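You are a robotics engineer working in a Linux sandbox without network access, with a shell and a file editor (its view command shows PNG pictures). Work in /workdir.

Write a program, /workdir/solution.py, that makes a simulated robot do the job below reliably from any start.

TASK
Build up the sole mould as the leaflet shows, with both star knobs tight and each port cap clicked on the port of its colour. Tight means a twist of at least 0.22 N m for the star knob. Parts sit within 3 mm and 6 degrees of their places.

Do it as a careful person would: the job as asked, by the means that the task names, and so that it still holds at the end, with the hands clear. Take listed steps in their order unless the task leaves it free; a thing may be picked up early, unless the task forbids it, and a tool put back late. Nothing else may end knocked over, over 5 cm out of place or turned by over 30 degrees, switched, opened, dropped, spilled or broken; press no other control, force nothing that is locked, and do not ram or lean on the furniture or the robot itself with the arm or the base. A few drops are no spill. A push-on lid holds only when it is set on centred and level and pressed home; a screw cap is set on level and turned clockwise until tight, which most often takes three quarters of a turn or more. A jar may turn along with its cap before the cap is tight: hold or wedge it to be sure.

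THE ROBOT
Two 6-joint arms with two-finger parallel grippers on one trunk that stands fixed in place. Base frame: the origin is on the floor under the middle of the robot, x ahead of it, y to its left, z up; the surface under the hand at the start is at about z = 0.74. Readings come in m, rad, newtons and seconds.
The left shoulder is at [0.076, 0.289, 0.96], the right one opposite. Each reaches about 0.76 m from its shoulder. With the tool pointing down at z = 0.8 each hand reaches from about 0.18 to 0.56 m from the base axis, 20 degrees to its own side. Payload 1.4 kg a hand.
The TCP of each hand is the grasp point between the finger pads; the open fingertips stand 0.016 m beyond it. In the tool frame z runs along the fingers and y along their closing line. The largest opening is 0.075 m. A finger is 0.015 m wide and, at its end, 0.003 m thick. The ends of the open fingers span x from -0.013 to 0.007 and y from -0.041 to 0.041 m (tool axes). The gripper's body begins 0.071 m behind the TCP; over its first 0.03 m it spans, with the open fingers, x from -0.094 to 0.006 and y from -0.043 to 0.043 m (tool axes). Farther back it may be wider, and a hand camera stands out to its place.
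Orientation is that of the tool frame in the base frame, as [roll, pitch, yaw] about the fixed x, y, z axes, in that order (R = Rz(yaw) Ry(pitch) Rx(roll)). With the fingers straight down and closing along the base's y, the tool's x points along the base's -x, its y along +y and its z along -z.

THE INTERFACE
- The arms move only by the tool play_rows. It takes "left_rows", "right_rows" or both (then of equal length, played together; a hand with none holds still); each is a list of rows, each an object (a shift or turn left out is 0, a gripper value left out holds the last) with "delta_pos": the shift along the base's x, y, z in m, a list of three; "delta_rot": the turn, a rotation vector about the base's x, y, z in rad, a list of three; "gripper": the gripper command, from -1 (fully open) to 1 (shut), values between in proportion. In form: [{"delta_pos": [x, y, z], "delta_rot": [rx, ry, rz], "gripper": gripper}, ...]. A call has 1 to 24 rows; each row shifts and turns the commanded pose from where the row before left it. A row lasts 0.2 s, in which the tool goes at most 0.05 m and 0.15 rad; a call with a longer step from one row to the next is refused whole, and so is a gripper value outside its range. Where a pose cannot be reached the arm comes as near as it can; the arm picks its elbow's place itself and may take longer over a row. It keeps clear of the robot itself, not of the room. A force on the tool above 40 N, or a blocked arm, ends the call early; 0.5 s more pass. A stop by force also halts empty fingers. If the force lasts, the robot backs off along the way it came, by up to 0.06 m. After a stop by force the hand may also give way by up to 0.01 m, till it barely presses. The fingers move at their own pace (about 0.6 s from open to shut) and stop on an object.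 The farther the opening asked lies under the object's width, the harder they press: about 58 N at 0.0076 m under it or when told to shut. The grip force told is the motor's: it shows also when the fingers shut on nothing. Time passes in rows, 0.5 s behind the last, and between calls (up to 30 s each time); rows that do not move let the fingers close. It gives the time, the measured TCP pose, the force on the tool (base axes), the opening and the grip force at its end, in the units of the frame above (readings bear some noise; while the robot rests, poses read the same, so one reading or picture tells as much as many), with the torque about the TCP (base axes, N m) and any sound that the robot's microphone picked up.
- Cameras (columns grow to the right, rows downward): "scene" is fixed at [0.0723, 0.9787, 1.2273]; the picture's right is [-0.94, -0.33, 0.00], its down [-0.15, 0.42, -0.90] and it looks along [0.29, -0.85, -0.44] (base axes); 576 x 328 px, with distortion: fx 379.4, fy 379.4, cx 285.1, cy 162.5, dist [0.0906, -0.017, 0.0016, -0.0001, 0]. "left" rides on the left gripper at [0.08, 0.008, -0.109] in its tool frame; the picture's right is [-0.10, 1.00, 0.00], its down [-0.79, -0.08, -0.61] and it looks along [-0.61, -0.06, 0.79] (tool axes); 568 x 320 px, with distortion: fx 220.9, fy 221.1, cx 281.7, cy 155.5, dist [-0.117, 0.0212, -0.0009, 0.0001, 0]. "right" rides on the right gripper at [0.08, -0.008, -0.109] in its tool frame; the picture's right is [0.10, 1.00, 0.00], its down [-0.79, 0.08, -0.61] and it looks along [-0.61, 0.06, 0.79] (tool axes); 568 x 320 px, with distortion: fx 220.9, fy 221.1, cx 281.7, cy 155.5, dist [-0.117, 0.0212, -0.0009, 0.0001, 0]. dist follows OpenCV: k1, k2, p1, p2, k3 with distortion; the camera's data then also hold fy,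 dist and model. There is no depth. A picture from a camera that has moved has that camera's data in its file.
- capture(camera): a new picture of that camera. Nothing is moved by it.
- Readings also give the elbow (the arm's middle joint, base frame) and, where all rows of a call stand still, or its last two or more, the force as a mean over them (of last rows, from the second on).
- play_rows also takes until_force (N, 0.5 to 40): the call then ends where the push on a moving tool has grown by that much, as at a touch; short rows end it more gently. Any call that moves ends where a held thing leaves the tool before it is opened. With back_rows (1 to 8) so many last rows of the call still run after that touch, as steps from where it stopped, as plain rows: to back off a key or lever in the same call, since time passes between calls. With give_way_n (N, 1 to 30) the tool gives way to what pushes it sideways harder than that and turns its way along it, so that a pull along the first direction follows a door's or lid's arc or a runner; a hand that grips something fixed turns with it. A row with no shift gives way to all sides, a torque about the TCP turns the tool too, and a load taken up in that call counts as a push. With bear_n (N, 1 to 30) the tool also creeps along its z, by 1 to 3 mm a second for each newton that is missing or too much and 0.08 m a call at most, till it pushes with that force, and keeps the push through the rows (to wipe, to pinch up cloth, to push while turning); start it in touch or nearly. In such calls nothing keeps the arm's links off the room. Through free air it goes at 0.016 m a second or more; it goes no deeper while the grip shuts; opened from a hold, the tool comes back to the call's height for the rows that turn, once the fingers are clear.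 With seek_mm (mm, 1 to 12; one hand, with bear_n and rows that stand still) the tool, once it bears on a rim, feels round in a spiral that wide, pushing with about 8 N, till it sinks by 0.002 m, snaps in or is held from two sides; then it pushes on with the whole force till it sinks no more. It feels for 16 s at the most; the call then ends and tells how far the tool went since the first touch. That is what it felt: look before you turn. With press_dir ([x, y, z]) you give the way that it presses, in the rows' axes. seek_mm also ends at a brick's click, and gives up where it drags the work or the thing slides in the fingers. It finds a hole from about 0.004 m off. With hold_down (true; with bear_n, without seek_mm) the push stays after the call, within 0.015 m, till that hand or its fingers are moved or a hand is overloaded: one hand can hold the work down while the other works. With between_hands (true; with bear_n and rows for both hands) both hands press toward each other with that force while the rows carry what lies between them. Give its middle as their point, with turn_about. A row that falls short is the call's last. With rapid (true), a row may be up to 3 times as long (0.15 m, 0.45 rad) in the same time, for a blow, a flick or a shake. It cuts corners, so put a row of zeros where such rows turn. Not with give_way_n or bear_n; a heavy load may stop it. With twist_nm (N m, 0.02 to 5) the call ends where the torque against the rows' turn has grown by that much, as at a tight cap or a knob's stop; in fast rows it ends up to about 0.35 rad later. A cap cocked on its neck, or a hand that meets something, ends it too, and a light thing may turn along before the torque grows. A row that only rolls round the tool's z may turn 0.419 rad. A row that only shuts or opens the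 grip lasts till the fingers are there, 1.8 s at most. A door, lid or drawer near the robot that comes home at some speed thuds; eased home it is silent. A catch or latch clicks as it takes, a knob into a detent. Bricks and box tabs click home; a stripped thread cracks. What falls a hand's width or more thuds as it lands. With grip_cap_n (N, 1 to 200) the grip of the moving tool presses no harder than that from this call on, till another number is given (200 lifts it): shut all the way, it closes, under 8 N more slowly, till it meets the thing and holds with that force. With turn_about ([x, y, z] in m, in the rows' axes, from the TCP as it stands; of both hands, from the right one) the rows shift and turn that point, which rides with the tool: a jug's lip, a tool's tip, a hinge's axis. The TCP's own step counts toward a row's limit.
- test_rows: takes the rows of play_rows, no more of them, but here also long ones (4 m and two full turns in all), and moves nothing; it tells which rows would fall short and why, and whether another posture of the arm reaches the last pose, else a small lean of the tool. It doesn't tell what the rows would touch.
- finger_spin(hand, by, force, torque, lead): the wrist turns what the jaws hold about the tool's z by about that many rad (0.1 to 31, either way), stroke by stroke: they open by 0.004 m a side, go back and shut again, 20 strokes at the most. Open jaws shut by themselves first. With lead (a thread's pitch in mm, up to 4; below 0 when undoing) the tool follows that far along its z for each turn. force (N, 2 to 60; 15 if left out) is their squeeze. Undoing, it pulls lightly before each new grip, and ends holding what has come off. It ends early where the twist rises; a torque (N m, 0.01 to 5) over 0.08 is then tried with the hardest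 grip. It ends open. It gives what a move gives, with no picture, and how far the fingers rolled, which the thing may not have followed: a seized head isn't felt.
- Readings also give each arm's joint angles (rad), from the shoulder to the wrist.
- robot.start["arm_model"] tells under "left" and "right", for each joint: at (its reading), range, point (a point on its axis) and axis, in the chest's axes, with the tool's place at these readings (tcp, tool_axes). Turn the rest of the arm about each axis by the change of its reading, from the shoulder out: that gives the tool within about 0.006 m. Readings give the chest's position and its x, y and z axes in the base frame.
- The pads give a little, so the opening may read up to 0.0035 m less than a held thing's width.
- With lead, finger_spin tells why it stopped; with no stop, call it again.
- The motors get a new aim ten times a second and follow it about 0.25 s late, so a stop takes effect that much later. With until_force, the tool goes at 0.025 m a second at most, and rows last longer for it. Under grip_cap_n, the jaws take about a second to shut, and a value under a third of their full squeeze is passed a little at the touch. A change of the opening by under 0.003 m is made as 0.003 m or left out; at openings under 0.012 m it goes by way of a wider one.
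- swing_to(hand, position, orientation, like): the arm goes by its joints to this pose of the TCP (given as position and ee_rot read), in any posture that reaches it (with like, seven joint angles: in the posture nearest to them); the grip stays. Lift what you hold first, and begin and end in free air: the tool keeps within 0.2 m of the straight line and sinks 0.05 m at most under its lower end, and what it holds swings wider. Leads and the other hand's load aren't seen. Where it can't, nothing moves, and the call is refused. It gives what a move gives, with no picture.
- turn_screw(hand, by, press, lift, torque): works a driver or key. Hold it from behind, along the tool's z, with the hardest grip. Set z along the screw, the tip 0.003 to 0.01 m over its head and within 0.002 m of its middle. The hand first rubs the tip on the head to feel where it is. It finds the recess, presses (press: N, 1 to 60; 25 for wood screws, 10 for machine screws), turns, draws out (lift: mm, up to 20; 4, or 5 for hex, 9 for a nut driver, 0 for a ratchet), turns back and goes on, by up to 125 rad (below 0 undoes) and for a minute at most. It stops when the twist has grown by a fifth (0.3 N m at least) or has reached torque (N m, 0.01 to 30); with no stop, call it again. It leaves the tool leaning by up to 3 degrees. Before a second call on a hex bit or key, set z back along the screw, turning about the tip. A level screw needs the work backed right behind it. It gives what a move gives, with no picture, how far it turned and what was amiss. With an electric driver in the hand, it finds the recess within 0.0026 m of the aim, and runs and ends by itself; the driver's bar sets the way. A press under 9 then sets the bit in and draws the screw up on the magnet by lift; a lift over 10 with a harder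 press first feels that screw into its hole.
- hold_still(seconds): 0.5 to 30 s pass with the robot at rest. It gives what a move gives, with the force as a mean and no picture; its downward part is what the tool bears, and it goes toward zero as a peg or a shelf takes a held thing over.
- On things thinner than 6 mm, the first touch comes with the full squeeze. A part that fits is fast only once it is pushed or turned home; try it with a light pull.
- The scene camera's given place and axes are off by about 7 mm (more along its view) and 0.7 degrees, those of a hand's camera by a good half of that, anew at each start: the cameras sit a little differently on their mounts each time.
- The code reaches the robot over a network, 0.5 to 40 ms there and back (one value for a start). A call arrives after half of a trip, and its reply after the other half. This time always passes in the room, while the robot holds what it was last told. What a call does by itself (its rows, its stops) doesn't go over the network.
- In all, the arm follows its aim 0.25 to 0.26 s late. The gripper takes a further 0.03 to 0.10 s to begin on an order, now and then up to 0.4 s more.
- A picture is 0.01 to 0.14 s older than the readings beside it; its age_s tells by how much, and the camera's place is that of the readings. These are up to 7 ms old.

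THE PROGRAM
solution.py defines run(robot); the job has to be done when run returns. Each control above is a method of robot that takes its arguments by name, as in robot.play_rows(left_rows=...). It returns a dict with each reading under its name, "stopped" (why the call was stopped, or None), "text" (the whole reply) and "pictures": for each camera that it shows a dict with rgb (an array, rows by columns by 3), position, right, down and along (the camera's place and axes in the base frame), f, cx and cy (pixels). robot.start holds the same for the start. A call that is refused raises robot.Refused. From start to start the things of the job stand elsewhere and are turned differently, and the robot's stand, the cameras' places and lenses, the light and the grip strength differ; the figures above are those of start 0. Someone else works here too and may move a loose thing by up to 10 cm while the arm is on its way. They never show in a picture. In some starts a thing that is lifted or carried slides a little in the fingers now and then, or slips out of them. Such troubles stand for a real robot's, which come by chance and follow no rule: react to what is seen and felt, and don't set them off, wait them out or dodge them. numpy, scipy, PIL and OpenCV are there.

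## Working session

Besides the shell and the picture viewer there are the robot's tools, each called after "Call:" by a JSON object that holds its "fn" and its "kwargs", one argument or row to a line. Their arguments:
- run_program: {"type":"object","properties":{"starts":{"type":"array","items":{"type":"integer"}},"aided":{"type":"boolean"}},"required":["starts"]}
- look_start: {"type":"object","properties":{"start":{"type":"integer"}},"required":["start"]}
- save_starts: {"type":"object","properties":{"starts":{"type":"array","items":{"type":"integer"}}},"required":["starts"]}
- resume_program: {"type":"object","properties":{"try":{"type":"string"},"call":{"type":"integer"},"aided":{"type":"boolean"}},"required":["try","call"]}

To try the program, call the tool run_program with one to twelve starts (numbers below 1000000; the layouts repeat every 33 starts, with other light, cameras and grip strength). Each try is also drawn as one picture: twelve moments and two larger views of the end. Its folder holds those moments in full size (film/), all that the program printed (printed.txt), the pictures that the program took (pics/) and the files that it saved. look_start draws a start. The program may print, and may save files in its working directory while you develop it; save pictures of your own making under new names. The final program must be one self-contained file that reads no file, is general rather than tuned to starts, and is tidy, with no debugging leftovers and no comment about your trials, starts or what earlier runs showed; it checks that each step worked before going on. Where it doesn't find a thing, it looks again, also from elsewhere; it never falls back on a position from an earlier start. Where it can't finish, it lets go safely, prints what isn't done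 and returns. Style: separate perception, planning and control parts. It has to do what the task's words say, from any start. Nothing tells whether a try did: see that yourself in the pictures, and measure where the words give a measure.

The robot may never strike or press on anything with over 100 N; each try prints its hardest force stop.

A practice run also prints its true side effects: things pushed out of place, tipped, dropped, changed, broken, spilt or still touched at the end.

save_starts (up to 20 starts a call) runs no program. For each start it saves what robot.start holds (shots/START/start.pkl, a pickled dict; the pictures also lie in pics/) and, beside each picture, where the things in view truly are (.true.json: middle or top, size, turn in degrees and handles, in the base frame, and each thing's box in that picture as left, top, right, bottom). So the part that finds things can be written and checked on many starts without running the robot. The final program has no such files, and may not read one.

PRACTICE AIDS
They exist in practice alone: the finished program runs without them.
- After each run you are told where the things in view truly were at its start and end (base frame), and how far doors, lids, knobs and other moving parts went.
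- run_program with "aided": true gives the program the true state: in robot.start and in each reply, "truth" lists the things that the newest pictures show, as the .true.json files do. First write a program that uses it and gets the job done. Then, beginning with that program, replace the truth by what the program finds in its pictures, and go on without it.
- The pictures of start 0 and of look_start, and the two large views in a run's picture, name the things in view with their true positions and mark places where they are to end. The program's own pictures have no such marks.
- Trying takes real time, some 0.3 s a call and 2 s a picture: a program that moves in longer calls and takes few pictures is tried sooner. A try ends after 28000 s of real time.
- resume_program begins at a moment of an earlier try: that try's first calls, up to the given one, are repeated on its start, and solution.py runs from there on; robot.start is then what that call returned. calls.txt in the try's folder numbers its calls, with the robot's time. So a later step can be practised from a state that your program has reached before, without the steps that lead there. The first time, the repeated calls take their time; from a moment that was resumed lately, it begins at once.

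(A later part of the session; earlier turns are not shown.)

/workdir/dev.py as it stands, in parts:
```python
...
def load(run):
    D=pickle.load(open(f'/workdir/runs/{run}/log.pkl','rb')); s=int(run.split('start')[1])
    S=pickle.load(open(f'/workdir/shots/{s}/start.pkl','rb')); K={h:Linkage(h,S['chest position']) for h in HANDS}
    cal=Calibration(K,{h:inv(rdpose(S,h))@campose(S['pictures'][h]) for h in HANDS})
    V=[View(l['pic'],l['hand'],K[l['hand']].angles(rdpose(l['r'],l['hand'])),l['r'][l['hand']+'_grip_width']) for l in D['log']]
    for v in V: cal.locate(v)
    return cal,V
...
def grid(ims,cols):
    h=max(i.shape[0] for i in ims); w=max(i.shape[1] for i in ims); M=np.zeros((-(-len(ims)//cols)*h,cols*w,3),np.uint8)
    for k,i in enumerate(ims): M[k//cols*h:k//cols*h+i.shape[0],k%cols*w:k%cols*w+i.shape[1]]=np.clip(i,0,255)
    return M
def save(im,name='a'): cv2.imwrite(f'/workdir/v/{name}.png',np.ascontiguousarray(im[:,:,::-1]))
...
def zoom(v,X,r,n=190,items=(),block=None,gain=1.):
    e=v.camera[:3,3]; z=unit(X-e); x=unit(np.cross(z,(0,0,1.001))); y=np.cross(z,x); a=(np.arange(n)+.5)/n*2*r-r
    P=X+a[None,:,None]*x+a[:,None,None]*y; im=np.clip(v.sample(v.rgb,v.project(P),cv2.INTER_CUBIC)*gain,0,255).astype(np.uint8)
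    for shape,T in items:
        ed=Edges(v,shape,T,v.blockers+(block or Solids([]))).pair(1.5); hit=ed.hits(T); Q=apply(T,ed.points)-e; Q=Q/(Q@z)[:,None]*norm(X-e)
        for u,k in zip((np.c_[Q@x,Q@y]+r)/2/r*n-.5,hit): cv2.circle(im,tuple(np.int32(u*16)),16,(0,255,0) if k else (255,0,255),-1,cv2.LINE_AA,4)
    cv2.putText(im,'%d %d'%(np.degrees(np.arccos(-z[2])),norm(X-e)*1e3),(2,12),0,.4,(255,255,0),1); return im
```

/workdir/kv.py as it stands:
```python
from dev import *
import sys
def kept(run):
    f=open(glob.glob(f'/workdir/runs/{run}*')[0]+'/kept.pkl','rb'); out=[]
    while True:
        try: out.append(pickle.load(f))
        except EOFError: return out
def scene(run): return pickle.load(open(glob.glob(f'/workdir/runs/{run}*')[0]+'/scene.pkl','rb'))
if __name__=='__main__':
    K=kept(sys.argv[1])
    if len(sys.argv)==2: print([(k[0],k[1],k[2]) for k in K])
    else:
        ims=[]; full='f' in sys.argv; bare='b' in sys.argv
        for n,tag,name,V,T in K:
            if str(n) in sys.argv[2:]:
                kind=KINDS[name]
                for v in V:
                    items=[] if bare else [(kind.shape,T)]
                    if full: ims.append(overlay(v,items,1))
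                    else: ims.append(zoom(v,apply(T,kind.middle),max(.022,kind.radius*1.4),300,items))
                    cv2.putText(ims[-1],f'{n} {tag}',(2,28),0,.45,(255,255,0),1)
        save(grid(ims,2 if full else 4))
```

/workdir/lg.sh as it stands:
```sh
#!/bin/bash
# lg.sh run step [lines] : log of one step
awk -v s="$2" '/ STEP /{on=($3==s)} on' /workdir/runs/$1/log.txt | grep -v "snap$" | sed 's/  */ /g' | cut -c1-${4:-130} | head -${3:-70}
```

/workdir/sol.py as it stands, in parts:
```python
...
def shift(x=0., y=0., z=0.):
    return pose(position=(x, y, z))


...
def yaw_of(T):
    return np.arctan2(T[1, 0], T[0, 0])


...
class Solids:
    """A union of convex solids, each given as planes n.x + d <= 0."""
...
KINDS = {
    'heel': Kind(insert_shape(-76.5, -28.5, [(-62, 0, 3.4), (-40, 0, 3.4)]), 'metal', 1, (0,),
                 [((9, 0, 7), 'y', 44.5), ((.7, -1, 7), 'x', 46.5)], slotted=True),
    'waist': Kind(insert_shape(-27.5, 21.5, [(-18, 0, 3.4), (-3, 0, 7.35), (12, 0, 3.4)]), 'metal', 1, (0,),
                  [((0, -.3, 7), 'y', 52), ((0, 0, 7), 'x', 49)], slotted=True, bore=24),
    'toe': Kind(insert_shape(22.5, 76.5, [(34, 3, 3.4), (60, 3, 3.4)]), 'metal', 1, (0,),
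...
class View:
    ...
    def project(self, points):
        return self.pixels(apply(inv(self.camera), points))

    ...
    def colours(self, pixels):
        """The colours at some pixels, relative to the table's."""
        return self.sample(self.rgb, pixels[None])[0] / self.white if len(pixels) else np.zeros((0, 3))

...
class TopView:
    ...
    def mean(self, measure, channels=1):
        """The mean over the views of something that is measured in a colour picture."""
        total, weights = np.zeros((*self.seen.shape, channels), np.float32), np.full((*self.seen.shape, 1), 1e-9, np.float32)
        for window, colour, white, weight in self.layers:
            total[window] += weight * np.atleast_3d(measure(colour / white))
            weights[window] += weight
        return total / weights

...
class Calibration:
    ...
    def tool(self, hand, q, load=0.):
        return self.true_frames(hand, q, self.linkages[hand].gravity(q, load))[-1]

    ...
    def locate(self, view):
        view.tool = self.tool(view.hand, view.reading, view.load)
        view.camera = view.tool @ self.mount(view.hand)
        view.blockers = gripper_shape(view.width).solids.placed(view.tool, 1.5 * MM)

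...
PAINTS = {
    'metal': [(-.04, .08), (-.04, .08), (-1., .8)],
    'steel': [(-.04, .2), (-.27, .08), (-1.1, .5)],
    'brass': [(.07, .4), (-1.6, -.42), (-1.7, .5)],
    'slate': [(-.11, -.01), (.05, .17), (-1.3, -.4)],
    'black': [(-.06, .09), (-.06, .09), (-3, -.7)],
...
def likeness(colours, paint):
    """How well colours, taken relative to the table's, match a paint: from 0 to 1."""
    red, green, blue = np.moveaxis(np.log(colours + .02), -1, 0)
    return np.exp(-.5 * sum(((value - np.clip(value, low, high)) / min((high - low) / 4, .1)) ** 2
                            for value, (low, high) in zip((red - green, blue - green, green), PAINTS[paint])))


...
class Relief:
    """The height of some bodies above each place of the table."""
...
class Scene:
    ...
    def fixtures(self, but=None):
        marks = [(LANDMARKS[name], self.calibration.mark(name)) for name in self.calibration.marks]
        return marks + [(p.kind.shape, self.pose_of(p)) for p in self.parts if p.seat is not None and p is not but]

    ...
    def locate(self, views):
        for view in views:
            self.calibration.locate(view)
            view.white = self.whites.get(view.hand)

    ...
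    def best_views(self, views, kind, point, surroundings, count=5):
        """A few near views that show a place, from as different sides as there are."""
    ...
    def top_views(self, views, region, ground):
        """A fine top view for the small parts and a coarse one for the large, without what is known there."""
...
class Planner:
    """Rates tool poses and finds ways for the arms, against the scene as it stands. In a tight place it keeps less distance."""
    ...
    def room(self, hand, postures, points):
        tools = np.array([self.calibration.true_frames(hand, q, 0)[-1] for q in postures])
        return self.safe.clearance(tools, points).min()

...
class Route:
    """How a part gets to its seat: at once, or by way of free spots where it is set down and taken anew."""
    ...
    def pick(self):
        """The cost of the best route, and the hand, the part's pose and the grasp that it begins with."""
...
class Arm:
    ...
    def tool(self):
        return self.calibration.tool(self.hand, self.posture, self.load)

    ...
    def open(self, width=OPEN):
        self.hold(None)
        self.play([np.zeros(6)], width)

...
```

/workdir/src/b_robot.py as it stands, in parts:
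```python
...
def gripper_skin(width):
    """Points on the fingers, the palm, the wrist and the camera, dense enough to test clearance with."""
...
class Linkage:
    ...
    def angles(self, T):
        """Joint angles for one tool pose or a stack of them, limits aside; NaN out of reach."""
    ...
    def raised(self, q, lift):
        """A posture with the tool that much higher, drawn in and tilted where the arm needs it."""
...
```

Call:
{"fn": "run_program", "kwargs": {
  "starts": [17,25,31,23,26,6,2,15,29,9,20,19],
  "aided": true
}}

```text
start 17: the program ran to its end; ended at 2777 s after 1831 calls; force stops 0; side effects: none; picture: runs/031_start17/film.png
truly, at the start (base frame, m): mould base middle [0.535, 0.15, 0.775], turned -90.0 degrees; outer side ring middle [0.4, 0.474, 0.76], turned -92.0 degrees; inner side ring middle [0.479, 0.425, 0.76], turned 83.0 degrees; core plate middle [0.589, 0.467, 0.774], turned -92.0 degrees; heel insert middle [0.412, -0.067, 0.754], turned -90.0 degrees; waist insert middle [0.412, -0.15, 0.754], turned -90.0 degrees; toe insert middle [0.39, -0.221, 0.754], turned 1.0 degrees; vent plug middle [0.435, 0.0, 0.747], turned -159.0 degrees; guide pin middle [0.615, -0.05, 0.777], turned -90.0 degrees; guide pin middle [0.615, -0.092, 0.777], turned -90.0 degrees; guide pin middle [0.615, -0.134, 0.777], turned -90.0 degrees; guide pin middle [0.615, -0.176, 0.777], turned -90.0 degrees; sprue bush middle [0.673, -0.241, 0.752], turned 89.0 degrees; clamp collar middle [0.496, -0.079, 0.752], turned 166.0 degrees; clamp collar middle [0.522, -0.254, 0.752], turned -114.0 degrees; star knob middle [0.553, 0.001, 0.756], turned 180.0 degrees
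truly, at the end (base frame, m): mould base middle [0.535, 0.15, 0.775], turned -90.0 degrees; outer side ring middle [0.507, 0.15, 0.774], turned -90.0 degrees; core plate middle [0.535, 0.151, 0.801], turned -90.0 degrees; guide pin middle [0.493, 0.23, 0.775], turned -146.0 degrees; guide pin middle [0.577, 0.23, 0.775], turned -101.0 degrees; guide pin middle [0.493, 0.07, 0.775], turned -79.0 degrees; sprue bush middle [0.535, 0.101, 0.798], turned 124.0 degrees; clamp collar middle [0.535, 0.263, 0.798], turned 127.0 degrees; clamp collar middle [0.535, 0.036, 0.799], turned -127.0 degrees; star knob middle [0.535, 0.263, 0.814], turned -156.0 degrees; star knob middle [0.535, 0.037, 0.816], turned 106.0 degrees; red port cap middle [0.459, -0.203, 0.757], turned 18.0 degrees; blue port cap middle [0.565, -0.185, 0.757], turned 26.0 degrees; mould plate board middle [0.509, 0.47, 0.75], turned -92.0 degrees; mould parts board middle [0.499, -0.15, 0.751], turned -90.0 degrees
STOP Refused('row 1 steps farther than a row can; nothing moved')
left 4

start 25: the program ran to its end; ended at 2291 s after 1721 calls; force stops 0; side effects: none; picture: runs/031_start25/film.png
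truly, at the start (base frame, m): mould base middle [0.535, 0.1, 0.775], turned -90.0 degrees; outer side ring middle [0.388, 0.35, 0.76], turned -88.0 degrees; inner side ring middle [0.47, 0.429, 0.76], turned -93.0 degrees; core plate middle [0.58, 0.433, 0.774], turned 87.0 degrees; heel insert middle [0.417, -0.066, 0.753], turned -174.0 degrees; waist insert middle [0.393, -0.18, 0.754], turned -96.0 degrees; toe insert middle [0.415, -0.302, 0.754], turned 125.0 degrees; vent plug middle [0.485, -0.095, 0.755], turned -90.0 degrees; guide pin middle [0.615, -0.1, 0.777], turned -90.0 degrees; guide pin middle [0.615, -0.142, 0.777], turned -90.0 degrees; guide pin middle [0.615, -0.184, 0.777], turned -90.0 degrees; guide pin middle [0.615, -0.226, 0.777], turned -90.0 degrees; sprue bush middle [0.615, -0.285, 0.765], turned -90.0 degrees; clamp collar middle [0.485, -0.148, 0.752], turned -90.0 degrees; clamp collar middle [0.558, -0.278, 0.752], turned 39.0 degrees; star knob middle [0.539, -0.081, 0.76], turned 151.0 degrees
truly, at the end (base frame, m): mould base middle [0.535, 0.1, 0.775], turned -90.0 degrees; outer side ring middle [0.507, 0.1, 0.774], turned -90.0 degrees; inner side ring middle [0.563, 0.1, 0.774], turned -90.0 degrees; core plate middle [0.534, 0.101, 0.8], turned -90.0 degrees; guide pin middle [0.493, 0.18, 0.775], turned -56.0 degrees; guide pin middle [0.577, 0.18, 0.775], turned -124.0 degrees; guide pin middle [0.493, 0.02, 0.775], turned 79.0 degrees; guide pin middle [0.577, 0.02, 0.775], turned -11.0 degrees; sprue bush middle [0.534, 0.05, 0.797], turned -59.0 degrees; clamp collar middle [0.535, 0.213, 0.798], turned 53.0 degrees; clamp collar middle [0.535, -0.013, 0.798], turned 45.0 degrees; star knob middle [0.535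, 0.213, 0.814], turned 134.0 degrees; star knob middle [0.535, -0.013, 0.814], turned -170.0 degrees; red port cap middle [0.479, 0.218, 0.774], turned -100.0 degrees; blue port cap middle [0.479, -0.018, 0.774], turned -48.0 degrees; mould plate board middle [0.497, 0.428, 0.75], turned -93.0 degrees
left 0

start 31: the program ran to its end; ended at 2442 s after 1978 calls; force stops 0; side effects: none; picture: runs/031_start31/film.png
truly, at the start (base frame, m): mould base middle [0.51, 0.329, 0.775], turned 170.0 degrees; outer side ring middle [0.368, 0.662, 0.76], turned -101.0 degrees; inner side ring middle [0.477, 0.601, 0.76], turned -93.0 degrees; core plate middle [0.584, 0.594, 0.774], turned -93.0 degrees; heel insert middle [0.34, 0.092, 0.752], turned 9.0 degrees; waist insert middle [0.412, 0.0, 0.754], turned -90.0 degrees; toe insert middle [0.387, -0.082, 0.754], turned -120.0 degrees; vent plug middle [0.463, 0.022, 0.755], turned 76.0 degrees; guide pin middle [0.615, 0.1, 0.777], turned -90.0 degrees; guide pin middle [0.615, 0.058, 0.777], turned -90.0 degrees; guide pin middle [0.615, 0.016, 0.777], turned -90.0 degrees; guide pin middle [0.615, -0.026, 0.777], turned -90.0 degrees; sprue bush middle [0.562, 0.01, 0.759], turned 156.0 degrees; clamp collar middle [0.468, 0.066, 0.752], turned -144.0 degrees; clamp collar middle [0.665, -0.025, 0.744], turned -98.0 degrees; star knob middle [0.538, 0.084, 0.76], turned 168.0 degrees
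truly, at the end (base frame, m): mould base middle [0.51, 0.329, 0.775], turned 170.0 degrees; outer side ring middle [0.515, 0.357, 0.774], turned 170.0 degrees; core plate middle [0.509, 0.329, 0.801], turned 170.0 degrees; guide pin middle [0.438, 0.385, 0.775], turned -134.0 degrees; sprue bush middle [0.46, 0.338, 0.797], turned 150.0 degrees; clamp collar middle [0.399, 0.349, 0.798], turned -156.0 degrees; clamp collar middle [0.621, 0.31, 0.798], turned 128.0 degrees; star knob middle [0.621, 0.309, 0.814], turned 178.0 degrees; star knob middle [0.399, 0.349, 0.815], turned -98.0 degrees; red port cap middle [0.636, 0.364, 0.774], turned 145.0 degrees; blue port cap middle [0.404, 0.405, 0.774], turned 84.0 degrees; mould plate board middle [0.504, 0.599, 0.75], turned -93.0 degrees
left 0

start 23: the program ran to its end; ended at 2284 s after 1767 calls; force stops 0; side effects: none; picture: runs/031_start23/film.png
truly, at the start (base frame, m): mould base middle [0.427, 0.12, 0.775], turned 2.0 degrees; outer side ring middle [0.284, 0.453, 0.76], turned -96.0 degrees; inner side ring middle [0.367, 0.445, 0.76], turned -96.0 degrees; core plate middle [0.473, 0.435, 0.774], turned -96.0 degrees; heel insert middle [0.24, -0.097, 0.752], turned -12.0 degrees; waist insert middle [0.272, -0.237, 0.754], turned 73.0 degrees; toe insert middle [0.361, -0.278, 0.754], turned -16.0 degrees; vent plug middle [0.371, -0.04, 0.747], turned 12.0 degrees; guide pin middle [0.515, -0.1, 0.777], turned -90.0 degrees; guide pin middle [0.515, -0.142, 0.777], turned -90.0 degrees; guide pin middle [0.515, -0.184, 0.777], turned -90.0 degrees; guide pin middle [0.515, -0.226, 0.777], turned -90.0 degrees; sprue bush middle [0.515, -0.285, 0.765], turned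 -90.0 degrees; clamp collar middle [0.426, -0.047, 0.744], turned -85.0 degrees; clamp collar middle [0.385, -0.204, 0.752], turned -90.0 degrees; star knob middle [0.386, -0.141, 0.76], turned 120.0 degrees
truly, at the end (base frame, m): mould base middle [0.427, 0.12, 0.775], turned 2.0 degrees; outer side ring middle [0.428, 0.092, 0.774], turned 2.0 degrees; inner side ring middle [0.426, 0.147, 0.774], turned 2.0 degrees; core plate middle [0.427, 0.12, 0.8], turned 2.0 degrees; guide pin middle [0.506, 0.164, 0.775], turned -55.0 degrees; guide pin middle [0.346, 0.159, 0.775], turned -122.0 degrees; guide pin middle [0.508, 0.08, 0.775], turned -145.0 degrees; guide pin middle [0.348, 0.075, 0.775], turned -55.0 degrees; sprue bush middle [0.477, 0.121, 0.797], turned 24.0 degrees; clamp collar middle [0.541, 0.123, 0.798], turned -65.0 degrees; clamp collar middle [0.314, 0.116, 0.798], turned 77.0 degrees; star knob middle [0.54, 0.123, 0.814], turned -140.0 degrees; star knob middle [0.314, 0.117, 0.814], turned -3.0 degrees; red port cap middle [0.311, 0.06, 0.774], turned -86.0 degrees; blue port cap middle [0.547, 0.067, 0.774], turned -144.0 degrees; mould plate board middle [0.393, 0.443, 0.75], turned -96.0 degrees
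left 0

start 26: the program ran to its end; ended at 2334 s after 1793 calls; force stops 0; side effects: none; picture: runs/031_start26/film.png
truly, at the start (base frame, m): mould base middle [0.437, 0.218, 0.775], turned -165.0 degrees; outer side ring middle [0.305, 0.534, 0.76], turned 86.0 degrees; inner side ring middle [0.432, 0.521, 0.76], turned -91.0 degrees; core plate middle [0.539, 0.518, 0.774], turned -91.0 degrees; heel insert middle [0.358, -0.029, 0.754], turned -28.0 degrees; waist insert middle [0.362, -0.1, 0.754], turned -90.0 degrees; toe insert middle [0.362, -0.183, 0.754], turned -90.0 degrees; vent plug middle [0.415, 0.01, 0.755], turned -158.0 degrees; guide pin middle [0.565, 0.0, 0.777], turned -90.0 degrees; guide pin middle [0.565, -0.042, 0.777], turned -90.0 degrees; guide pin middle [0.565, -0.084, 0.777], turned -90.0 degrees; guide pin middle [0.565, -0.126, 0.777], turned -90.0 degrees; sprue bush middle [0.649, -0.135, 0.751], turned 16.0 degrees; clamp collar middle [0.447, -0.082, 0.752], turned 124.0 degrees; clamp collar middle [0.43, -0.183, 0.752], turned 94.0 degrees; star knob middle [0.486, 0.053, 0.757], turned -3.0 degrees
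truly, at the end (base frame, m): mould base middle [0.437, 0.218, 0.775], turned -165.0 degrees; outer side ring middle [0.429, 0.245, 0.774], turned -165.0 degrees; core plate middle [0.436, 0.218, 0.8], turned -165.0 degrees; guide pin middle [0.348, 0.238, 0.775], turned -154.0 degrees; guide pin middle [0.37, 0.157, 0.775], turned -108.0 degrees; sprue bush middle [0.388, 0.205, 0.797], turned 119.0 degrees; clamp collar middle [0.546, 0.248, 0.798], turned 156.0 degrees; clamp collar middle [0.327, 0.189, 0.798], turned -144.0 degrees; star knob middle [0.546, 0.248, 0.814], turned -91.0 degrees; star knob middle [0.327, 0.189, 0.814], turned -5.0 degrees; red port cap middle [0.536, 0.303, 0.774], turned -179.0 degrees; blue port cap middle [0.308, 0.241, 0.774], turned 97.0 degrees; mould plate board middle [0.459, 0.52, 0.75], turned -91.0 degrees; mould parts board middle [0.449, -0.1, 0.751], turned -90.0 degrees
left 0

start 6: the program ran to its end; ended at 927 s after 736 calls; force stops 0; side effects: none; picture: runs/031_start6/film.png
truly, at the start (base frame, m): mould base middle [0.521, 0.215, 0.775], turned -152.0 degrees; outer side ring middle [0.387, 0.482, 0.76], turned -74.0 degrees; inner side ring middle [0.481, 0.507, 0.76], turned -87.0 degrees; core plate middle [0.588, 0.513, 0.774], turned -87.0 degrees; heel insert middle [0.352, 0.009, 0.754], turned 67.0 degrees; waist insert middle [0.382, -0.11, 0.754], turned -125.0 degrees; toe insert middle [0.373, -0.2, 0.754], turned 166.0 degrees; vent plug middle [0.471, 0.038, 0.747], turned -40.0 degrees; guide pin middle [0.615, 0.0, 0.777], turned -90.0 degrees; guide pin middle [0.615, -0.042, 0.777], turned -90.0 degrees; guide pin middle [0.615, -0.084, 0.777], turned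 -90.0 degrees; guide pin middle [0.615, -0.126, 0.777], turned -90.0 degrees; sprue bush middle [0.574, -0.193, 0.76], turned 91.0 degrees; clamp collar middle [0.485, -0.048, 0.752], turned -90.0 degrees; clamp collar middle [0.466, -0.171, 0.752], turned -87.0 degrees; star knob middle [0.528, 0.003, 0.76], turned -125.0 degrees
truly, at the end (base frame, m): mould base middle [0.521, 0.215, 0.775], turned -152.0 degrees; outer side ring middle [0.507, 0.24, 0.774], turned -152.0 degrees; inner side ring middle [0.533, 0.191, 0.774], turned -152.0 degrees; core plate middle [0.521, 0.215, 0.8], turned -152.0 degrees; guide pin middle [0.571, 0.29, 0.775], turned -118.0 degrees; guide pin middle [0.43, 0.215, 0.775], turned -51.0 degrees; guide pin middle [0.47, 0.14, 0.775], turned -95.0 degrees; sprue bush middle [0.581, -0.196, 0.759], turned 88.0 degrees; clamp collar middle [0.484, -0.048, 0.752], turned -90.0 degrees; clamp collar middle [0.466, -0.171, 0.752], turned -87.0 degrees; star knob middle [0.527, 0.003, 0.76], turned -125.0 degrees; star knob middle [0.424, -0.029, 0.76], turned 21.0 degrees; red port cap middle [0.665, -0.154, 0.749], turned -14.0 degrees; blue port cap middle [0.52, -0.151, 0.757], turned 173.0 degrees; mould plate board middle [0.508, 0.509, 0.75], turned -87.0 degrees
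STOP Blocked('the right arm was stopped: stopped in row 1 (right hand): the held thing left the tool; the
left 7

start 2: the program ran to its end; ended at 1832 s after 1420 calls; force stops 0; side effects: none; picture: runs/031_start2/film.png
truly, at the start (base frame, m): mould base middle [0.373, 0.157, 0.775], turned -28.0 degrees; outer side ring middle [0.284, 0.444, 0.76], turned -80.0 degrees; inner side ring middle [0.366, 0.458, 0.76], turned -80.0 degrees; core plate middle [0.471, 0.476, 0.774], turned -80.0 degrees; heel insert middle [0.241, -0.047, 0.752], turned -32.0 degrees; waist insert middle [0.312, -0.15, 0.754], turned -90.0 degrees; toe insert middle [0.274, -0.252, 0.754], turned 85.0 degrees; vent plug middle [0.385, -0.045, 0.755], turned -90.0 degrees; guide pin middle [0.515, -0.05, 0.777], turned -90.0 degrees; guide pin middle [0.515, -0.092, 0.777], turned -90.0 degrees; guide pin middle [0.515, -0.134, 0.777], turned -90.0 degrees; guide pin middle [0.515, -0.176, 0.777], turned -90.0 degrees; sprue bush middle [0.569, -0.191, 0.751], turned -50.0 degrees; clamp collar middle [0.368, -0.09, 0.752], turned 11.0 degrees; clamp collar middle [0.349, -0.212, 0.752], turned -27.0 degrees; star knob middle [0.428, -0.047, 0.76], turned -67.0 degrees
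truly, at the end (base frame, m): mould base middle [0.373, 0.157, 0.775], turned -28.0 degrees; outer side ring middle [0.36, 0.133, 0.774], turned -28.0 degrees; inner side ring middle [0.386, 0.182, 0.774], turned -28.0 degrees; core plate middle [0.373, 0.157, 0.8], turned -28.0 degrees; guide pin middle [0.322, 0.232, 0.775], turned 6.0 degrees; guide pin middle [0.283, 0.157, 0.775], turned -39.0 degrees; guide pin middle [0.464, 0.157, 0.775], turned -151.0 degrees; guide pin middle [0.425, 0.083, 0.775], turned -61.0 degrees; sprue bush middle [0.418, 0.133, 0.797], turned -18.0 degrees; clamp collar middle [0.274, 0.21, 0.798], turned -78.0 degrees; clamp collar middle [0.474, 0.105, 0.798], turned 55.0 degrees; star knob middle [0.273, 0.21, 0.815], turned -153.0 degrees; star knob middle [0.473, 0.105, 0.815], turned 66.0 degrees; red port cap middle [0.243, 0.163, 0.774], turned -137.0 degrees; blue port cap middle [0.452, 0.053, 0.774], turned -96.0 degrees; mould plate board middle [0.392, 0.463, 0.75], turned -80.0 degrees
left 0

start 15: the program ran to its end; ended at 681 s after 597 calls; force stops 0; side effects: none; picture: runs/031_start15/film.png
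truly, at the start (base frame, m): mould base middle [0.421, 0.07, 0.775], turned -164.0 degrees; outer side ring middle [0.344, 0.416, 0.76], turned -103.0 degrees; inner side ring middle [0.43, 0.428, 0.76], turned -104.0 degrees; core plate middle [0.528, 0.372, 0.774], turned -103.0 degrees; heel insert middle [0.338, -0.124, 0.754], turned 108.0 degrees; waist insert middle [0.362, -0.2, 0.754], turned -90.0 degrees; toe insert middle [0.361, -0.294, 0.754], turned -28.0 degrees; vent plug middle [0.408, -0.083, 0.755], turned 164.0 degrees; guide pin middle [0.565, -0.1, 0.777], turned -90.0 degrees; guide pin middle [0.565, -0.142, 0.777], turned -90.0 degrees; guide pin middle [0.565, -0.184, 0.777], turned -90.0 degrees; guide pin middle [0.565, -0.226, 0.777], turned -90.0 degrees; sprue bush middle [0.622, -0.251, 0.752], turned 89.0 degrees; clamp collar middle [0.434, -0.131, 0.752], turned 128.0 degrees; clamp collar middle [0.435, -0.204, 0.752], turned -90.0 degrees; star knob middle [0.498, -0.11, 0.76], turned -90.0 degrees
truly, at the end (base frame, m): mould base middle [0.421, 0.07, 0.775], turned -164.0 degrees; outer side ring middle [0.344, 0.416, 0.76], turned -103.0 degrees; inner side ring middle [0.43, 0.428, 0.76], turned -104.0 degrees; core plate middle [0.528, 0.372, 0.774], turned -103.0 degrees; vent plug middle [0.408, -0.083, 0.755], turned 164.0 degrees; guide pin middle [0.565, -0.1, 0.777], turned -90.0 degrees; guide pin middle [0.565, -0.142, 0.777], turned -90.0 degrees; guide pin middle [0.565, -0.184, 0.777], turned -90.0 degrees; guide pin middle [0.565, -0.226, 0.777], turned -90.0 degrees; sprue bush middle [0.622, -0.251, 0.752], turned 89.0 degrees; clamp collar middle [0.434, -0.131, 0.752], turned 128.0 degrees; clamp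 collar middle [0.435, -0.204, 0.752], turned -90.0 degrees; star knob middle [0.498, -0.11, 0.76], turned -90.0 degrees; star knob middle [0.498, -0.185, 0.76], turned -90.0 degrees; red port cap middle [0.442, -0.237, 0.757], turned 95.0 degrees; blue port cap middle [0.527, -0.243, 0.757], turned -25.0 degrees
STOP Lost('the vent is not to be seen')
left 15

start 29: the program ran to its end; ended at 201 s after 166 calls; force stops 0; side effects: none; picture: runs/031_start29/film.png
truly, at the start (base frame, m): mould base middle [0.331, 0.153, 0.775], turned 38.0 degrees; outer side ring middle [0.235, 0.465, 0.76], turned -89.0 degrees; inner side ring middle [0.318, 0.467, 0.76], turned -89.0 degrees; core plate middle [0.424, 0.469, 0.774], turned -89.0 degrees; heel insert middle [0.27, -0.038, 0.754], turned 145.0 degrees; waist insert middle [0.237, -0.143, 0.754], turned -36.0 degrees; toe insert middle [0.262, -0.233, 0.754], turned -90.0 degrees; vent plug middle [0.344, -0.141, 0.755], turned 31.0 degrees; guide pin middle [0.465, -0.05, 0.777], turned -90.0 degrees; guide pin middle [0.465, -0.092, 0.777], turned -90.0 degrees; guide pin middle [0.465, -0.134, 0.777], turned -90.0 degrees; guide pin middle [0.465, -0.176, 0.777], turned -90.0 degrees; sprue bush middle [0.339, -0.196, 0.759], turned 109.0 degrees; clamp collar middle [0.35, -0.016, 0.75], turned 64.0 degrees; clamp collar middle [0.421, -0.237, 0.752], turned -111.0 degrees; star knob middle [0.398, -0.06, 0.76], turned -90.0 degrees
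truly, at the end (base frame, m): mould base middle [0.331, 0.153, 0.775], turned 38.0 degrees; outer side ring middle [0.235, 0.465, 0.76], turned -89.0 degrees; inner side ring middle [0.318, 0.467, 0.76], turned -89.0 degrees; core plate middle [0.424, 0.469, 0.774], turned -89.0 degrees; heel insert middle [0.292, 0.121, 0.768], turned 38.0 degrees; waist insert middle [0.237, -0.143, 0.754], turned -36.0 degrees; toe insert middle [0.262, -0.233, 0.754], turned -90.0 degrees; vent plug middle [0.344, -0.141, 0.755], turned 31.0 degrees; guide pin middle [0.465, -0.05, 0.777], turned -90.0 degrees; guide pin middle [0.465, -0.092, 0.777], turned -90.0 degrees; guide pin middle [0.465, -0.134, 0.777], turned -90.0 degrees; guide pin middle [0.465, -0.176, 0.777], turned -90.0 degrees; sprue bush middle [0.339, -0.196, 0.759], turned 109.0 degrees; clamp collar middle [0.35, -0.016, 0.75], turned 64.0 degrees; clamp collar middle [0.421, -0.237, 0.752], turned -111.0 degrees; star knob middle [0.398, -0.06, 0.76], turned -90.0 degrees
STOP Trouble('the waist does not go onto its seat')
left 17

start 9: the program ran to its end; ended at 1980 s after 1503 calls; force stops 0; side effects: none; picture: runs/031_start9/film.png
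truly, at the start (base frame, m): mould base middle [0.446, 0.311, 0.775], turned 161.0 degrees; outer side ring middle [0.311, 0.662, 0.76], turned 105.0 degrees; inner side ring middle [0.423, 0.605, 0.76], turned -90.0 degrees; core plate middle [0.53, 0.605, 0.774], turned -90.0 degrees; heel insert middle [0.315, 0.093, 0.754], turned 177.0 degrees; waist insert middle [0.334, -0.002, 0.754], turned 58.0 degrees; toe insert middle [0.363, -0.095, 0.754], turned -88.0 degrees; vent plug middle [0.45, 0.137, 0.747], turned -14.0 degrees; guide pin middle [0.56, 0.094, 0.777], turned -88.0 degrees; guide pin middle [0.562, 0.052, 0.777], turned -88.0 degrees; guide pin middle [0.563, 0.01, 0.777], turned -88.0 degrees; guide pin middle [0.564, -0.032, 0.777], turned -88.0 degrees; sprue bush middle [0.439, -0.101, 0.759], turned -9.0 degrees; clamp collar middle [0.375, 0.1, 0.752], turned -104.0 degrees; clamp collar middle [0.429, -0.029, 0.752], turned 153.0 degrees; star knob middle [0.494, 0.082, 0.76], turned -88.0 degrees
truly, at the end (base frame, m): mould base middle [0.446, 0.311, 0.775], turned 161.0 degrees; outer side ring middle [0.456, 0.337, 0.774], turned 161.0 degrees; inner side ring middle [0.437, 0.285, 0.774], turned 161.0 degrees; core plate middle [0.446, 0.311, 0.8], turned 161.0 degrees; guide pin middle [0.384, 0.377, 0.775], turned 82.0 degrees; guide pin middle [0.536, 0.325, 0.775], turned -75.0 degrees; sprue bush middle [0.399, 0.327, 0.797], turned -105.0 degrees; clamp collar middle [0.34, 0.348, 0.798], turned -161.0 degrees; clamp collar middle [0.553, 0.275, 0.798], turned -27.0 degrees; star knob middle [0.339, 0.348, 0.815], turned -41.0 degrees; star knob middle [0.553, 0.275, 0.815], turned 176.0 degrees; red port cap middle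 [0.576, 0.326, 0.774], turned -91.0 degrees; blue port cap middle [0.353, 0.402, 0.774], turned -142.0 degrees; mould plate board middle [0.45, 0.605, 0.75], turned -90.0 degrees
left 0

start 20: the program ran to its end; ended at 2187 s after 1659 calls; force stops 3, the hardest at 43 N; side effects: none; picture: runs/031_start20/film.png
truly, at the start (base frame, m): mould base middle [0.5, 0.147, 0.775], turned -165.0 degrees; outer side ring middle [0.362, 0.509, 0.76], turned -73.0 degrees; inner side ring middle [0.473, 0.457, 0.76], turned -93.0 degrees; core plate middle [0.58, 0.452, 0.774], turned -93.0 degrees; heel insert middle [0.367, -0.016, 0.753], turned 137.0 degrees; waist insert middle [0.412, -0.15, 0.754], turned -90.0 degrees; toe insert middle [0.431, -0.246, 0.754], turned 152.0 degrees; vent plug middle [0.431, -0.051, 0.755], turned 29.0 degrees; guide pin middle [0.615, -0.05, 0.777], turned -90.0 degrees; guide pin middle [0.615, -0.092, 0.777], turned -90.0 degrees; guide pin middle [0.615, -0.134, 0.777], turned -90.0 degrees; guide pin middle [0.615, -0.176, 0.777], turned -90.0 degrees; sprue bush middle [0.55, -0.25, 0.759], turned 20.0 degrees; clamp collar middle [0.501, -0.11, 0.752], turned 74.0 degrees; clamp collar middle [0.353, -0.163, 0.752], turned 53.0 degrees; star knob middle [0.532, -0.029, 0.76], turned -60.0 degrees
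truly, at the end (base frame, m): mould base middle [0.5, 0.147, 0.775], turned -165.0 degrees; outer side ring middle [0.493, 0.174, 0.774], turned -165.0 degrees; inner side ring middle [0.507, 0.12, 0.774], turned -165.0 degrees; core plate middle [0.5, 0.147, 0.8], turned -165.0 degrees; guide pin middle [0.566, 0.209, 0.775], turned -86.0 degrees; guide pin middle [0.412, 0.167, 0.775], turned -86.0 degrees; guide pin middle [0.434, 0.086, 0.775], turned -108.0 degrees; sprue bush middle [0.451, 0.135, 0.797], turned -117.0 degrees; clamp collar middle [0.61, 0.177, 0.798], turned 69.0 degrees; clamp collar middle [0.391, 0.118, 0.798], turned 98.0 degrees; star knob middle [0.609, 0.176, 0.814], turned -87.0 degrees; star knob middle [0.391, 0.117, 0.814], turned -75.0 degrees; red port cap middle [0.6, 0.232, 0.774], turned 118.0 degrees; blue port cap middle [0.372, 0.17, 0.774], turned 115.0 degrees; mould plate board middle [0.5, 0.456, 0.75], turned -93.0 degrees; mould parts board middle [0.5, -0.151, 0.751], turned -90.0 degrees
left 0

start 19: the program ran to its end; ended at 2573 s after 1812 calls; force stops 0; side effects: none; picture: runs/031_start19/film.png
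truly, at the start (base frame, m): mould base middle [0.493, 0.103, 0.775], turned -81.0 degrees; outer side ring middle [0.351, 0.437, 0.76], turned -99.0 degrees; inner side ring middle [0.433, 0.424, 0.76], turned -99.0 degrees; core plate middle [0.538, 0.408, 0.774], turned -99.0 degrees; heel insert middle [0.319, -0.12, 0.754], turned 133.0 degrees; waist insert middle [0.382, -0.205, 0.754], turned 78.0 degrees; toe insert middle [0.362, -0.283, 0.754], turned -90.0 degrees; vent plug middle [0.496, -0.147, 0.755], turned -66.0 degrees; guide pin middle [0.565, -0.1, 0.777], turned -90.0 degrees; guide pin middle [0.565, -0.142, 0.777], turned -90.0 degrees; guide pin middle [0.565, -0.184, 0.777], turned -90.0 degrees; guide pin middle [0.565, -0.226, 0.777], turned -90.0 degrees; sprue bush middle [0.599, -0.29, 0.759], turned 128.0 degrees; clamp collar middle [0.41, -0.145, 0.752], turned 20.0 degrees; clamp collar middle [0.306, -0.29, 0.752], turned -12.0 degrees; star knob middle [0.484, -0.097, 0.76], turned 46.0 degrees
truly, at the end (base frame, m): mould base middle [0.493, 0.103, 0.775], turned -81.0 degrees; outer side ring middle [0.465, 0.099, 0.774], turned -81.0 degrees; core plate middle [0.493, 0.103, 0.801], turned -82.0 degrees; guide pin middle [0.439, 0.176, 0.775], turned -48.0 degrees; guide pin middle [0.546, 0.03, 0.775], turned -138.0 degrees; guide pin middle [0.463, 0.018, 0.775], turned -70.0 degrees; sprue bush middle [0.5, 0.053, 0.797], turned -179.0 degrees; clamp collar middle [0.475, 0.215, 0.798], turned -15.0 degrees; clamp collar middle [0.509, -0.009, 0.798], turned -85.0 degrees; star knob middle [0.51, -0.009, 0.815], turned -127.0 degrees; star knob middle [0.475, 0.215, 0.814], turned -75.0 degrees; red port cap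 middle [0.419, 0.211, 0.774], turned -158.0 degrees; blue port cap middle [0.455, -0.022, 0.774], turned -108.0 degrees; mould plate board middle [0.459, 0.42, 0.75], turned -99.0 degrees; mould parts board middle [0.45, -0.199, 0.751], turned -90.0 degrees
left 0
```

```bash
cd /workdir; grep -h " END " runs/031*/log.txt | sed 's/\[.*\] END \[\(.\{0,12\}\).*\] real/\1 real/'; tail -32 runs/031_start17/log.txt | cut -c1-150; echo; tail -40 runs/031_start6/log.txt | cut -c1-150
```

```text
'vent', 'pin real 658 cpu 64 MB 207
'knob', 'kno real 5066 cpu 124 MB 210
 real 4184 cpu 120 MB 206
 real 2825 cpu 100 MB 213
 real 3318 cpu 119 MB 197
 real 3123 cpu 149 MB 212
 real 3330 cpu 113 MB 210
 real 3179 cpu 161 MB 212
'waist', 'to real 331 cpu 48 MB 217
 real 3417 cpu 125 MB 210
'sprue', 'co real 1245 cpu 74 MB 212
 real 2946 cpu 117 MB 212
[1728]   stroke 186 False 0.0324 0.09
[1736]   stroke 185 False 0.0318 0.09
[1745]   stroke 185 False 0.0324 0.07
[1754]   stroke 185 False 0.0327 0.16
[1762]   stroke 185 False 0.033 0.08
[1769]   stroke 185 False 0.0327 0.07
[1776]   stroke 185 False 0.0324 0.09
[1785]   stroke 185 False 0.0318 0.04
[1794]   stroke 185 False 0.0324 0.08
[1803]   stroke 185 False 0.0327 0.07
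[1811]   stroke 123 True 0.033 -0.08
[1814] knob 0 True 0.5
[1821]   stroke 124 False 0.0321 0.13
[1828] ~~~~^^^^^^^^^^^^^^^^^^^^^^^^^
  File "/workdir/sol.py", line 1987, in twist
    stopped = self.sweep(poses, 1., twist_nm=torque)
  File "/workdir/sol.py", line 1982, in sweep
    return self.play(self.steps_between(aims), **options)
           ~~~~~~~~~^^^^^^^^^^^^^^^^^^^^^^^^^^^^^^^^^^^^^
  File "/workdir/sol.py", line 1878, in play
    self.reply = self.robot.play_rows(**{self.hand + '_rows': rows[first:first + 24]}, **options)
                 ~~~~~~~~~~~~~~~~~~~~^^^^^^^^^^^^^^^^^^^^^^^^^^^^^^^^^^^^^^^^^^^^^^^^^^^^^^^^^^^^
  File "/workdir/devrun.py", line 12, in f
    out=getattr(s.r,name)(**k); s.n+=1; s.truth=out.get('truth',s.truth)
           ~~~~~~~~~~~~^^
Refused: row 1 steps farther than a row can; nothing moved

[1830] END ['knob', 'knob', 'red cap', 'blue cap'] real 5066 cpu 124 MB 210

[699]     lower 0 N [ 0.4  0.5 20.5  0.1  0.2  0.2] -1.3
[700]     lower 0 N [ 0.5  1.1 16.2  0.2  0.4  0.2] -1.3
[701]     stir [ 1.5 -1.5  4.4 -0.4 -0.2 -0. ] [ 1.4 -1.9  1. ]
[702]     stir [ 1.6 -1.2  0.6 -0.2 -0.3  0. ] [-0.8 -1.9 -1.5]
[705]   in hand 1  0.78 p0.94 e0.0 [ 0.  -0.1 -0.1 -0.1  0.2  0. ] base [0.2 0.1 0.2]
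[705]       true-est (tool axes) [-0.3 -0.7 -1.1] tilt 0 est 0.1
[705]   worked down 0.4 [ 0.8  0.1  0.4  0.1 -0.   0. ]
[705]   fitted True 16.2
[713]   on seat 2 0.90 paint 0.97 ends 0.0 height 0.1
[714]   TRUE plate [ 0. -0. 38.] z [17. 60.] tilt 0 yaw 0.0
[714] snap
[714] STEP 11 sprue t 896.1
[722]   inspect sprue ['0.88', '0.88'] paint 0.99 ends 0.0 lean 90 [ 1.  -0.2  0. ]
[722] sprue right tight False cost 7.2 tilt 45 touch [0. 0. 8.]
[726]   before 0.88 paint 0.96 [ 0.5  0.4 -0.2  0.  -0.   0.3]
[731]   at grasp [-0.2 -1.3 -0.1 -0.1  0.  -0.1]
[732]   width 0.0224 0.024
[733] the part has slipped out
[734] n.py", line 66, in full
    try: stage()
         ~~~~~^^
  File "/workdir/sol.py", line 2532, in build
    parts = [self.install(step) for step in steps]
             ~~~~~~~~~~~~^^^^^^
  File "/workdir/devrun.py", line 47, in install
    p=Job.install(s,step); s.truly(step.kind); return p
  File "/workdir/sol.py", line 2478, in install
    self.lose(part)
    ~~~~~~~~~^^^^^^
  File "/workdir/sol.py", line 2329, in lose
    arm.lift(20 * MM)
    ~~~~~~~~^^^^^^^^^
  File "/workdir/sol.py", line 1906, in lift
    self.follow([self.linkage.raised(self.posture, height)], .3)
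    ~~~~~~~~~~~^^^^^^^^^^^^^^^^^^^^^^^^^^^^^^^^^^^^^^^^^^^^^^^^^
  File "/workdir/sol.py", line 1899, in follow
    raise Blocked(f'the {self.hand} arm was stopped: {stopped}')
sol.Blocked: the right arm was stopped: stopped in row 1 (right hand): the held thing left the tool; the commanded pose is now the measured one

[736] END ['sprue', 'collar', 'collar', 'knob', 'knob', 'red cap', 'blue cap'] real 1245 cpu 74 MB 212
```

```bash
cd /workdir && ./lg.sh 031_start15 3 50; echo;  ./lg.sh 031_start29 1 24; grep missing runs/031*/log.txt
```

```text
[316] STEP 3 vent t 375.6
[351] waited 2
[423] inspect vent [] None
[432] inspect vent [] None
[440] inspect vent [] None
[449] inspect vent [] None
[457] waited 2
[458] inspect vent [] None
[560] inspect vent ['0.31'] paint 0.27 ends 0.2 lean 90 [ 4.2 10.1 -9.9]
[568] inspect vent ['0.42'] paint 0.21 ends 0.3 lean 90 [ -0.4 11.8 -10.1]
[577] inspect vent [] None
[587] inspect vent [] None
[595] inspect vent [] None
[595] Traceback (most recent call last):
 File "/workdir/devrun.py", line 66, in full
 try: stage()
 ~~~~~^^
 File "/workdir/sol.py", line 2532, in build
 parts = [self.install(step) for step in steps]
 ~~~~~~~~~~~~^^^^^^
 File "/workdir/devrun.py", line 47, in install
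 p=Job.install(s,step); s.truly(step.kind); return p
 File "/workdir/sol.py", line 2471, in install
 self.locate(part, step)
 ~~~~~~~~~~~^^^^^^^^^^^^
 File "/workdir/sol.py", line 2229, in locate
 raise Lost(f'the {part.name} is not to be seen')
sol.Lost: the vent is not to be seen

[597] END ['vent', 'pin', 'pin', 'pin', 'pin', 'outer ring', 'inner ring', 'plate', 'sprue', 'collar', 'collar', 'knob', 'knob', '

[145] STEP 1 waist t 161.9
[153] inspect waist ['0.81', '0.82'] paint 0.80 ends 0.0 lean 0 [-0. -0.6 0.5]
[153] no clear way for the left arm
[161] inspect waist ['0.80', '0.80'] paint 0.80 ends 0.0 lean 0 [ 0.2 -0.4 0.7]
[164] inspect waist ['0.84', '0.90'] paint 0.88 ends 0.0 lean 0 [ 0.2 -0.5 0.3]
[164] gone blue cap
[164] waist left tight False cost 3.0 tilt 0 touch [ 0. 0. 13.]
[164] no clear way for the left arm
[164] no clear way for the left arm
[164] no clear way for the left arm
[164] no clear way for the left arm
[164] no clear way for the left arm
[164] no clear way for the left arm
[164] no clear way for the left arm
[164] no clear way for the left arm
[164] no clear way for the left arm
[164] no clear way for the left arm
[164] no clear way for the left arm
[164] Traceback (most recent call last):
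 File "/workdir/devrun.py", line 66, in full
 try: stage()
 ~~~~~^^
 File "/workdir/sol.py", line 2532, in build
 parts = [self.install(step) for step in steps]
runs/031_start15/log.txt:[98] missing vent
runs/031_start9/log.txt:[95] missing heel
```

```bash
cd /workdir && sed -n '/^731 /,/^736 /p' runs/031_start6/texts.txt | cut -c1-420; echo; sed -n '/^1821 /,/^1830 /p' runs/031_start17/texts.txt | cut -c1-330; python kv.py 031_start6 722 726; cat > y11.py <<'E'
from rt import *
sc=scene('031_start29')
for p in sc.parts: p.kind=KINDS[p.name]
p=[p for p in sc.parts if p.name=='waist'][0]
r=Route(Planner(sc,p),p,STEPS[1]); c,h,T,g=r.pick(); print(c,h,(T@g.tool)[:3,3],yaw_of(T@g.tool)/DEG)
pl=Planner(sc); q=sc.calibration.angles(h,shift(z=HOVER)@T@g.tool,0); print(q/DEG)
L=sc.calibration.linkages[h]
for z in np.arange(0,.16,.02): print(z,pl.room(h,[L.raised(q,z)],gripper_skin(.07)),L.raised(q,z)/DEG)
K=kept('031_start29'); v=[k for k in K if k[1]=='inspect'][-1][3][-1]; print(v.hand,v.reading/DEG,v.tool[:3,3])
for z in np.arange(0,.16,.02): print(z,pl.room(v.hand,[sc.calibration.linkages[v.hand].raised(v.reading,z)],gripper_skin(.075)))
E
python y11.py
```

```text
731 play_rows [('right_rows', 1)] None F[3.9, 0.6, -1.3] M[0.04, -0.01, 0.01] w0.042 | 
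732 play_rows [('right_rows', 1), ('grip_cap_n', 60)] None F[-1.5, 0.4, 0.9] M[0.01, -0.03, -0.01] w0.0224 | 
733 play_rows [('right_rows', 5)] None F[-0.3, 1.1, -1.1] M[-0.02, -0.01, 0.01] w0.0136 | 
734 play_rows [('right_rows', 2)] stopped in row 1 (right hand): the held thing left the tool; the commanded pose is now the measured one F[-0.3, -0.1, -2.7] M[-0.02, -0.03, 0.01] w0.0 | stopped in row 1 (right hand): the held thing left the tool; the commanded pose is now the measured one
735 play_rows [('right_rows', 1)] None F[0.3, -0.2, -0.5] M[-0.02, 0.03, -0.01] w0.0101 | 
736 play_rows [('right_rows', 10)] None F[-5.0, 1.5, -2.0] M[-0.03, -0.05, 0.06] w0.0101 | 

1821 play_rows [('left_rows', 16), ('twist_nm', 0.5)] None F[-9.9, 3.5, 0.4] M[-0.32, -0.57, 0.13] w0.0321 | 
1822 play_rows [('left_rows', 2)] None F[-1.3, 1.0, 0.0] M[-0.14, -0.23, 0.07] w0.0321 | 
1823 play_rows [('left_rows', 1)] None F[0.5, -0.4, 0.0] M[0.01, 0.0, -0.08] w0.0522 | 
1824 play_rows [('left_rows', 16)] None F[-5.6, 4.9, -0.6] M[-0.06, 0.0, -0.07] w0.0522 | 
1825 play_rows [('left_rows', 1)] None F[-3.8, 4.2, 0.4] M[-0.03, 0.0, -0.04] w0.0522 | 
1826 play_rows [('left_rows', 1)] None F[4.0, -4.4, 0.9] M[0.02, 0.03, 0.06] w0.0522 | 
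1827 play_rows [('left_rows', 1)] None F[0.4, 0.2, 0.3] M[-0.01, 0.0, 0.0] w0.0522 | 
1828 play_rows [('left_rows', 1), ('grip_cap_n', 60)] None F[-2.8, 2.1, -0.7] M[-0.27, -0.48, -0.05] w0.0321 | 
1829 play_rows [('left_rows', 1)] None F[-1.2, 1.4, 0.5] M[-0.02, -0.01, 0.06] w0.042 | 
1830 play_rows [('left_rows', 15)] None F[4.1, 3.4, 1.4] M[0.04, 0.03, 0.05] w0.042 | 
3.0482143169248306 left [ 0.2 -0.1  0.8] 144.806664867305
[-66.5  63.2  45.1  66.8   2.  -33.8]
0.0 0.016071438789367676 [-66.5  63.2  45.1  66.8   2.  -33.8]
0.02 -0.11057227849960327 [-66.5  60.7  45.5  69.    2.  -33.8]
0.04 -0.09051704406738281 [-66.5  58.4  45.2  71.5   2.  -33.8]
0.06 -0.08134132623672485 [-66.5  54.5  48.   72.7   2.  -33.8]
0.08 -0.06128436326980591 [-66.5  52.9  46.4  75.9   2.  -33.8]
0.1 -0.050107479095458984 [-66.5  49.8  47.6  77.8   2.  -33.8]
0.12 -0.03004443645477295 [-66.5  46.9  48.1  80.2   2.  -33.8]
0.14 -0.009922623634338379 [-66.5  44.5  47.8  82.9   2.  -33.8]
left [ -64.4   47.5   70.7   56.9    1.7 -112.2] [ 0.2 -0.1  0.8]
0.0 0.03377175331115723
0.02 0.05375868082046509
0.04 0.07374739646911621
0.06 0.09373831748962402
0.08 0.11373192071914673
0.1 0.13372892141342163
0.12 0.14229750633239746
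0.14 0.027798056602478027
```

View /workdir/v/a.png

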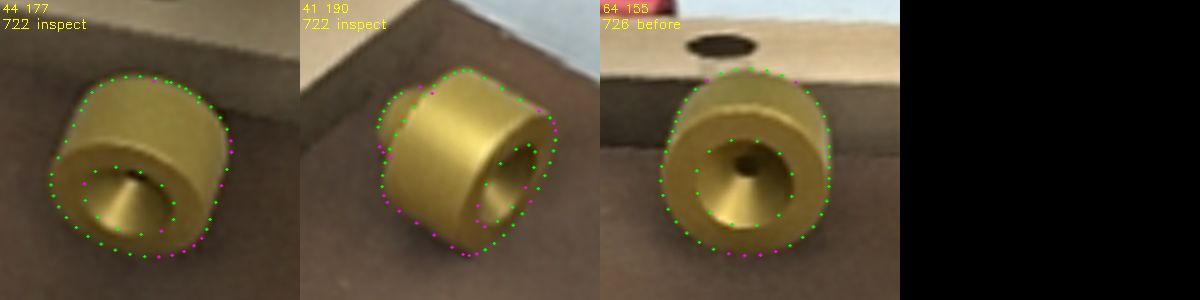

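```bash
cd /workdir && sed -n '/^105 /,/^111 /p' runs/030_start16/texts.txt | cut -c1-520; cat > y12.py <<'E'
from kv import *
import sol
run=sys.argv[1]; name=sys.argv[2]; K=kept(run); V=K[0][3]
sc=pickle.load(open(sorted(glob.glob(f'runs/{run}/snap*.pkl'),key=lambda f:int(f.split('snap')[1][:-4]))[0],'rb'))['scene']
sc.locate(V); X=np.array(eval(sys.argv[3])); ims=[]
for p in sc.parts: p.kind=KINDS[p.name]
W=sc.best_views(V,KINDS[name],X,Solids([]))
for v in W: 
    ims.append(zoom(v,X,.03,240)); c=np.log(v.colours(v.project(X+np.array([[0,0,.003],[.003,0,.003],[.015,0,-.007]])))+.02); print((np.c_[c[:,0]-c[:,1],c[:,2]-c[:,1],c[:,1]]*100).round().tolist())
top=sc.top_views(V,(X[0]-.24,X[0]+.24,X[1]-.24,X[1]+.24),Relief(sc.fixtures()))[0]
ims.append(top.mean(lambda c:c,3)[::-1]*170)
for lo in (-1.2,-1.7):
    PAINTS['brass'][2]=(lo,.5); ims.append(top.mean(lambda c:likeness(c,KINDS[name].paint))[::-1].repeat(3,2)*255)
save(grid(ims,4))
E
python y12.py 031_start15 vent "(.408,-.083,.755)"
```

```text
105 play_rows [('right_rows', 7)] None F[0.3, 0.3, 1.1] M[-0.03, 0.0, 0.0] w0.062 | right hand out of reach, approached as far as the arm can: row 6 (row 6: the arm would meet the robot's body; short by 0.027 m and 0.0 rad)
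106 play_rows [('right_rows', 1)] None F[-0.6, -0.9, 1.6] M[-0.05, -0.01, -0.02] w0.062 | 
108 play_rows [('right_rows', 7)] None F[-1.6, -0.4, 0.3] M[-0.02, 0.0, 0.0] w0.062 | right hand out of reach, approached as far as the arm can: row 1 (row 1: the arm would meet the robot's body; short by 0.013 m and 0.0 rad)
109 play_rows [('right_rows', 22)] None F[-1.2, -0.2, 0.6] M[-0.01, 0.06, 0.0] w0.062 | right hand out of reach, approached as far as the arm can: row 1 (row 1: the arm would meet the robot's body; short by 0.005 m and 0.0 rad)
110 play_rows [('right_rows', 6)] None F[-0.7, -0.3, 1.3] M[-0.01, 0.02, -0.04] w0.062 | right hand out of reach, approached as far as the arm can: row 1 (row 1: the arm would meet the robot's body; short by 0.015 m and 0.0 rad)
111 play_rows [('right_rows', 1)] None F[0.1, 0.0, 0.2] M[-0.02, -0.03, -0.02] w0.062 | 
[[4.0, -7.0, 16.0], [5.0, -8.0, -19.0], [24.0, -29.0, -62.0]]
[[17.0, -49.0, -32.0], [14.0, -38.0, -78.0], [22.0, -48.0, -66.0]]
[[6.0, -29.0, 10.0], [5.0, -21.0, -0.0], [26.0, -20.0, -68.0]]
[[15.0, -43.0, -17.0], [9.0, -18.0, -61.0], [27.0, -25.0, -86.0]]
[[6.0, -29.0, 1.0], [7.0, -31.0, -18.0], [27.0, -25.0, -76.0]]
```

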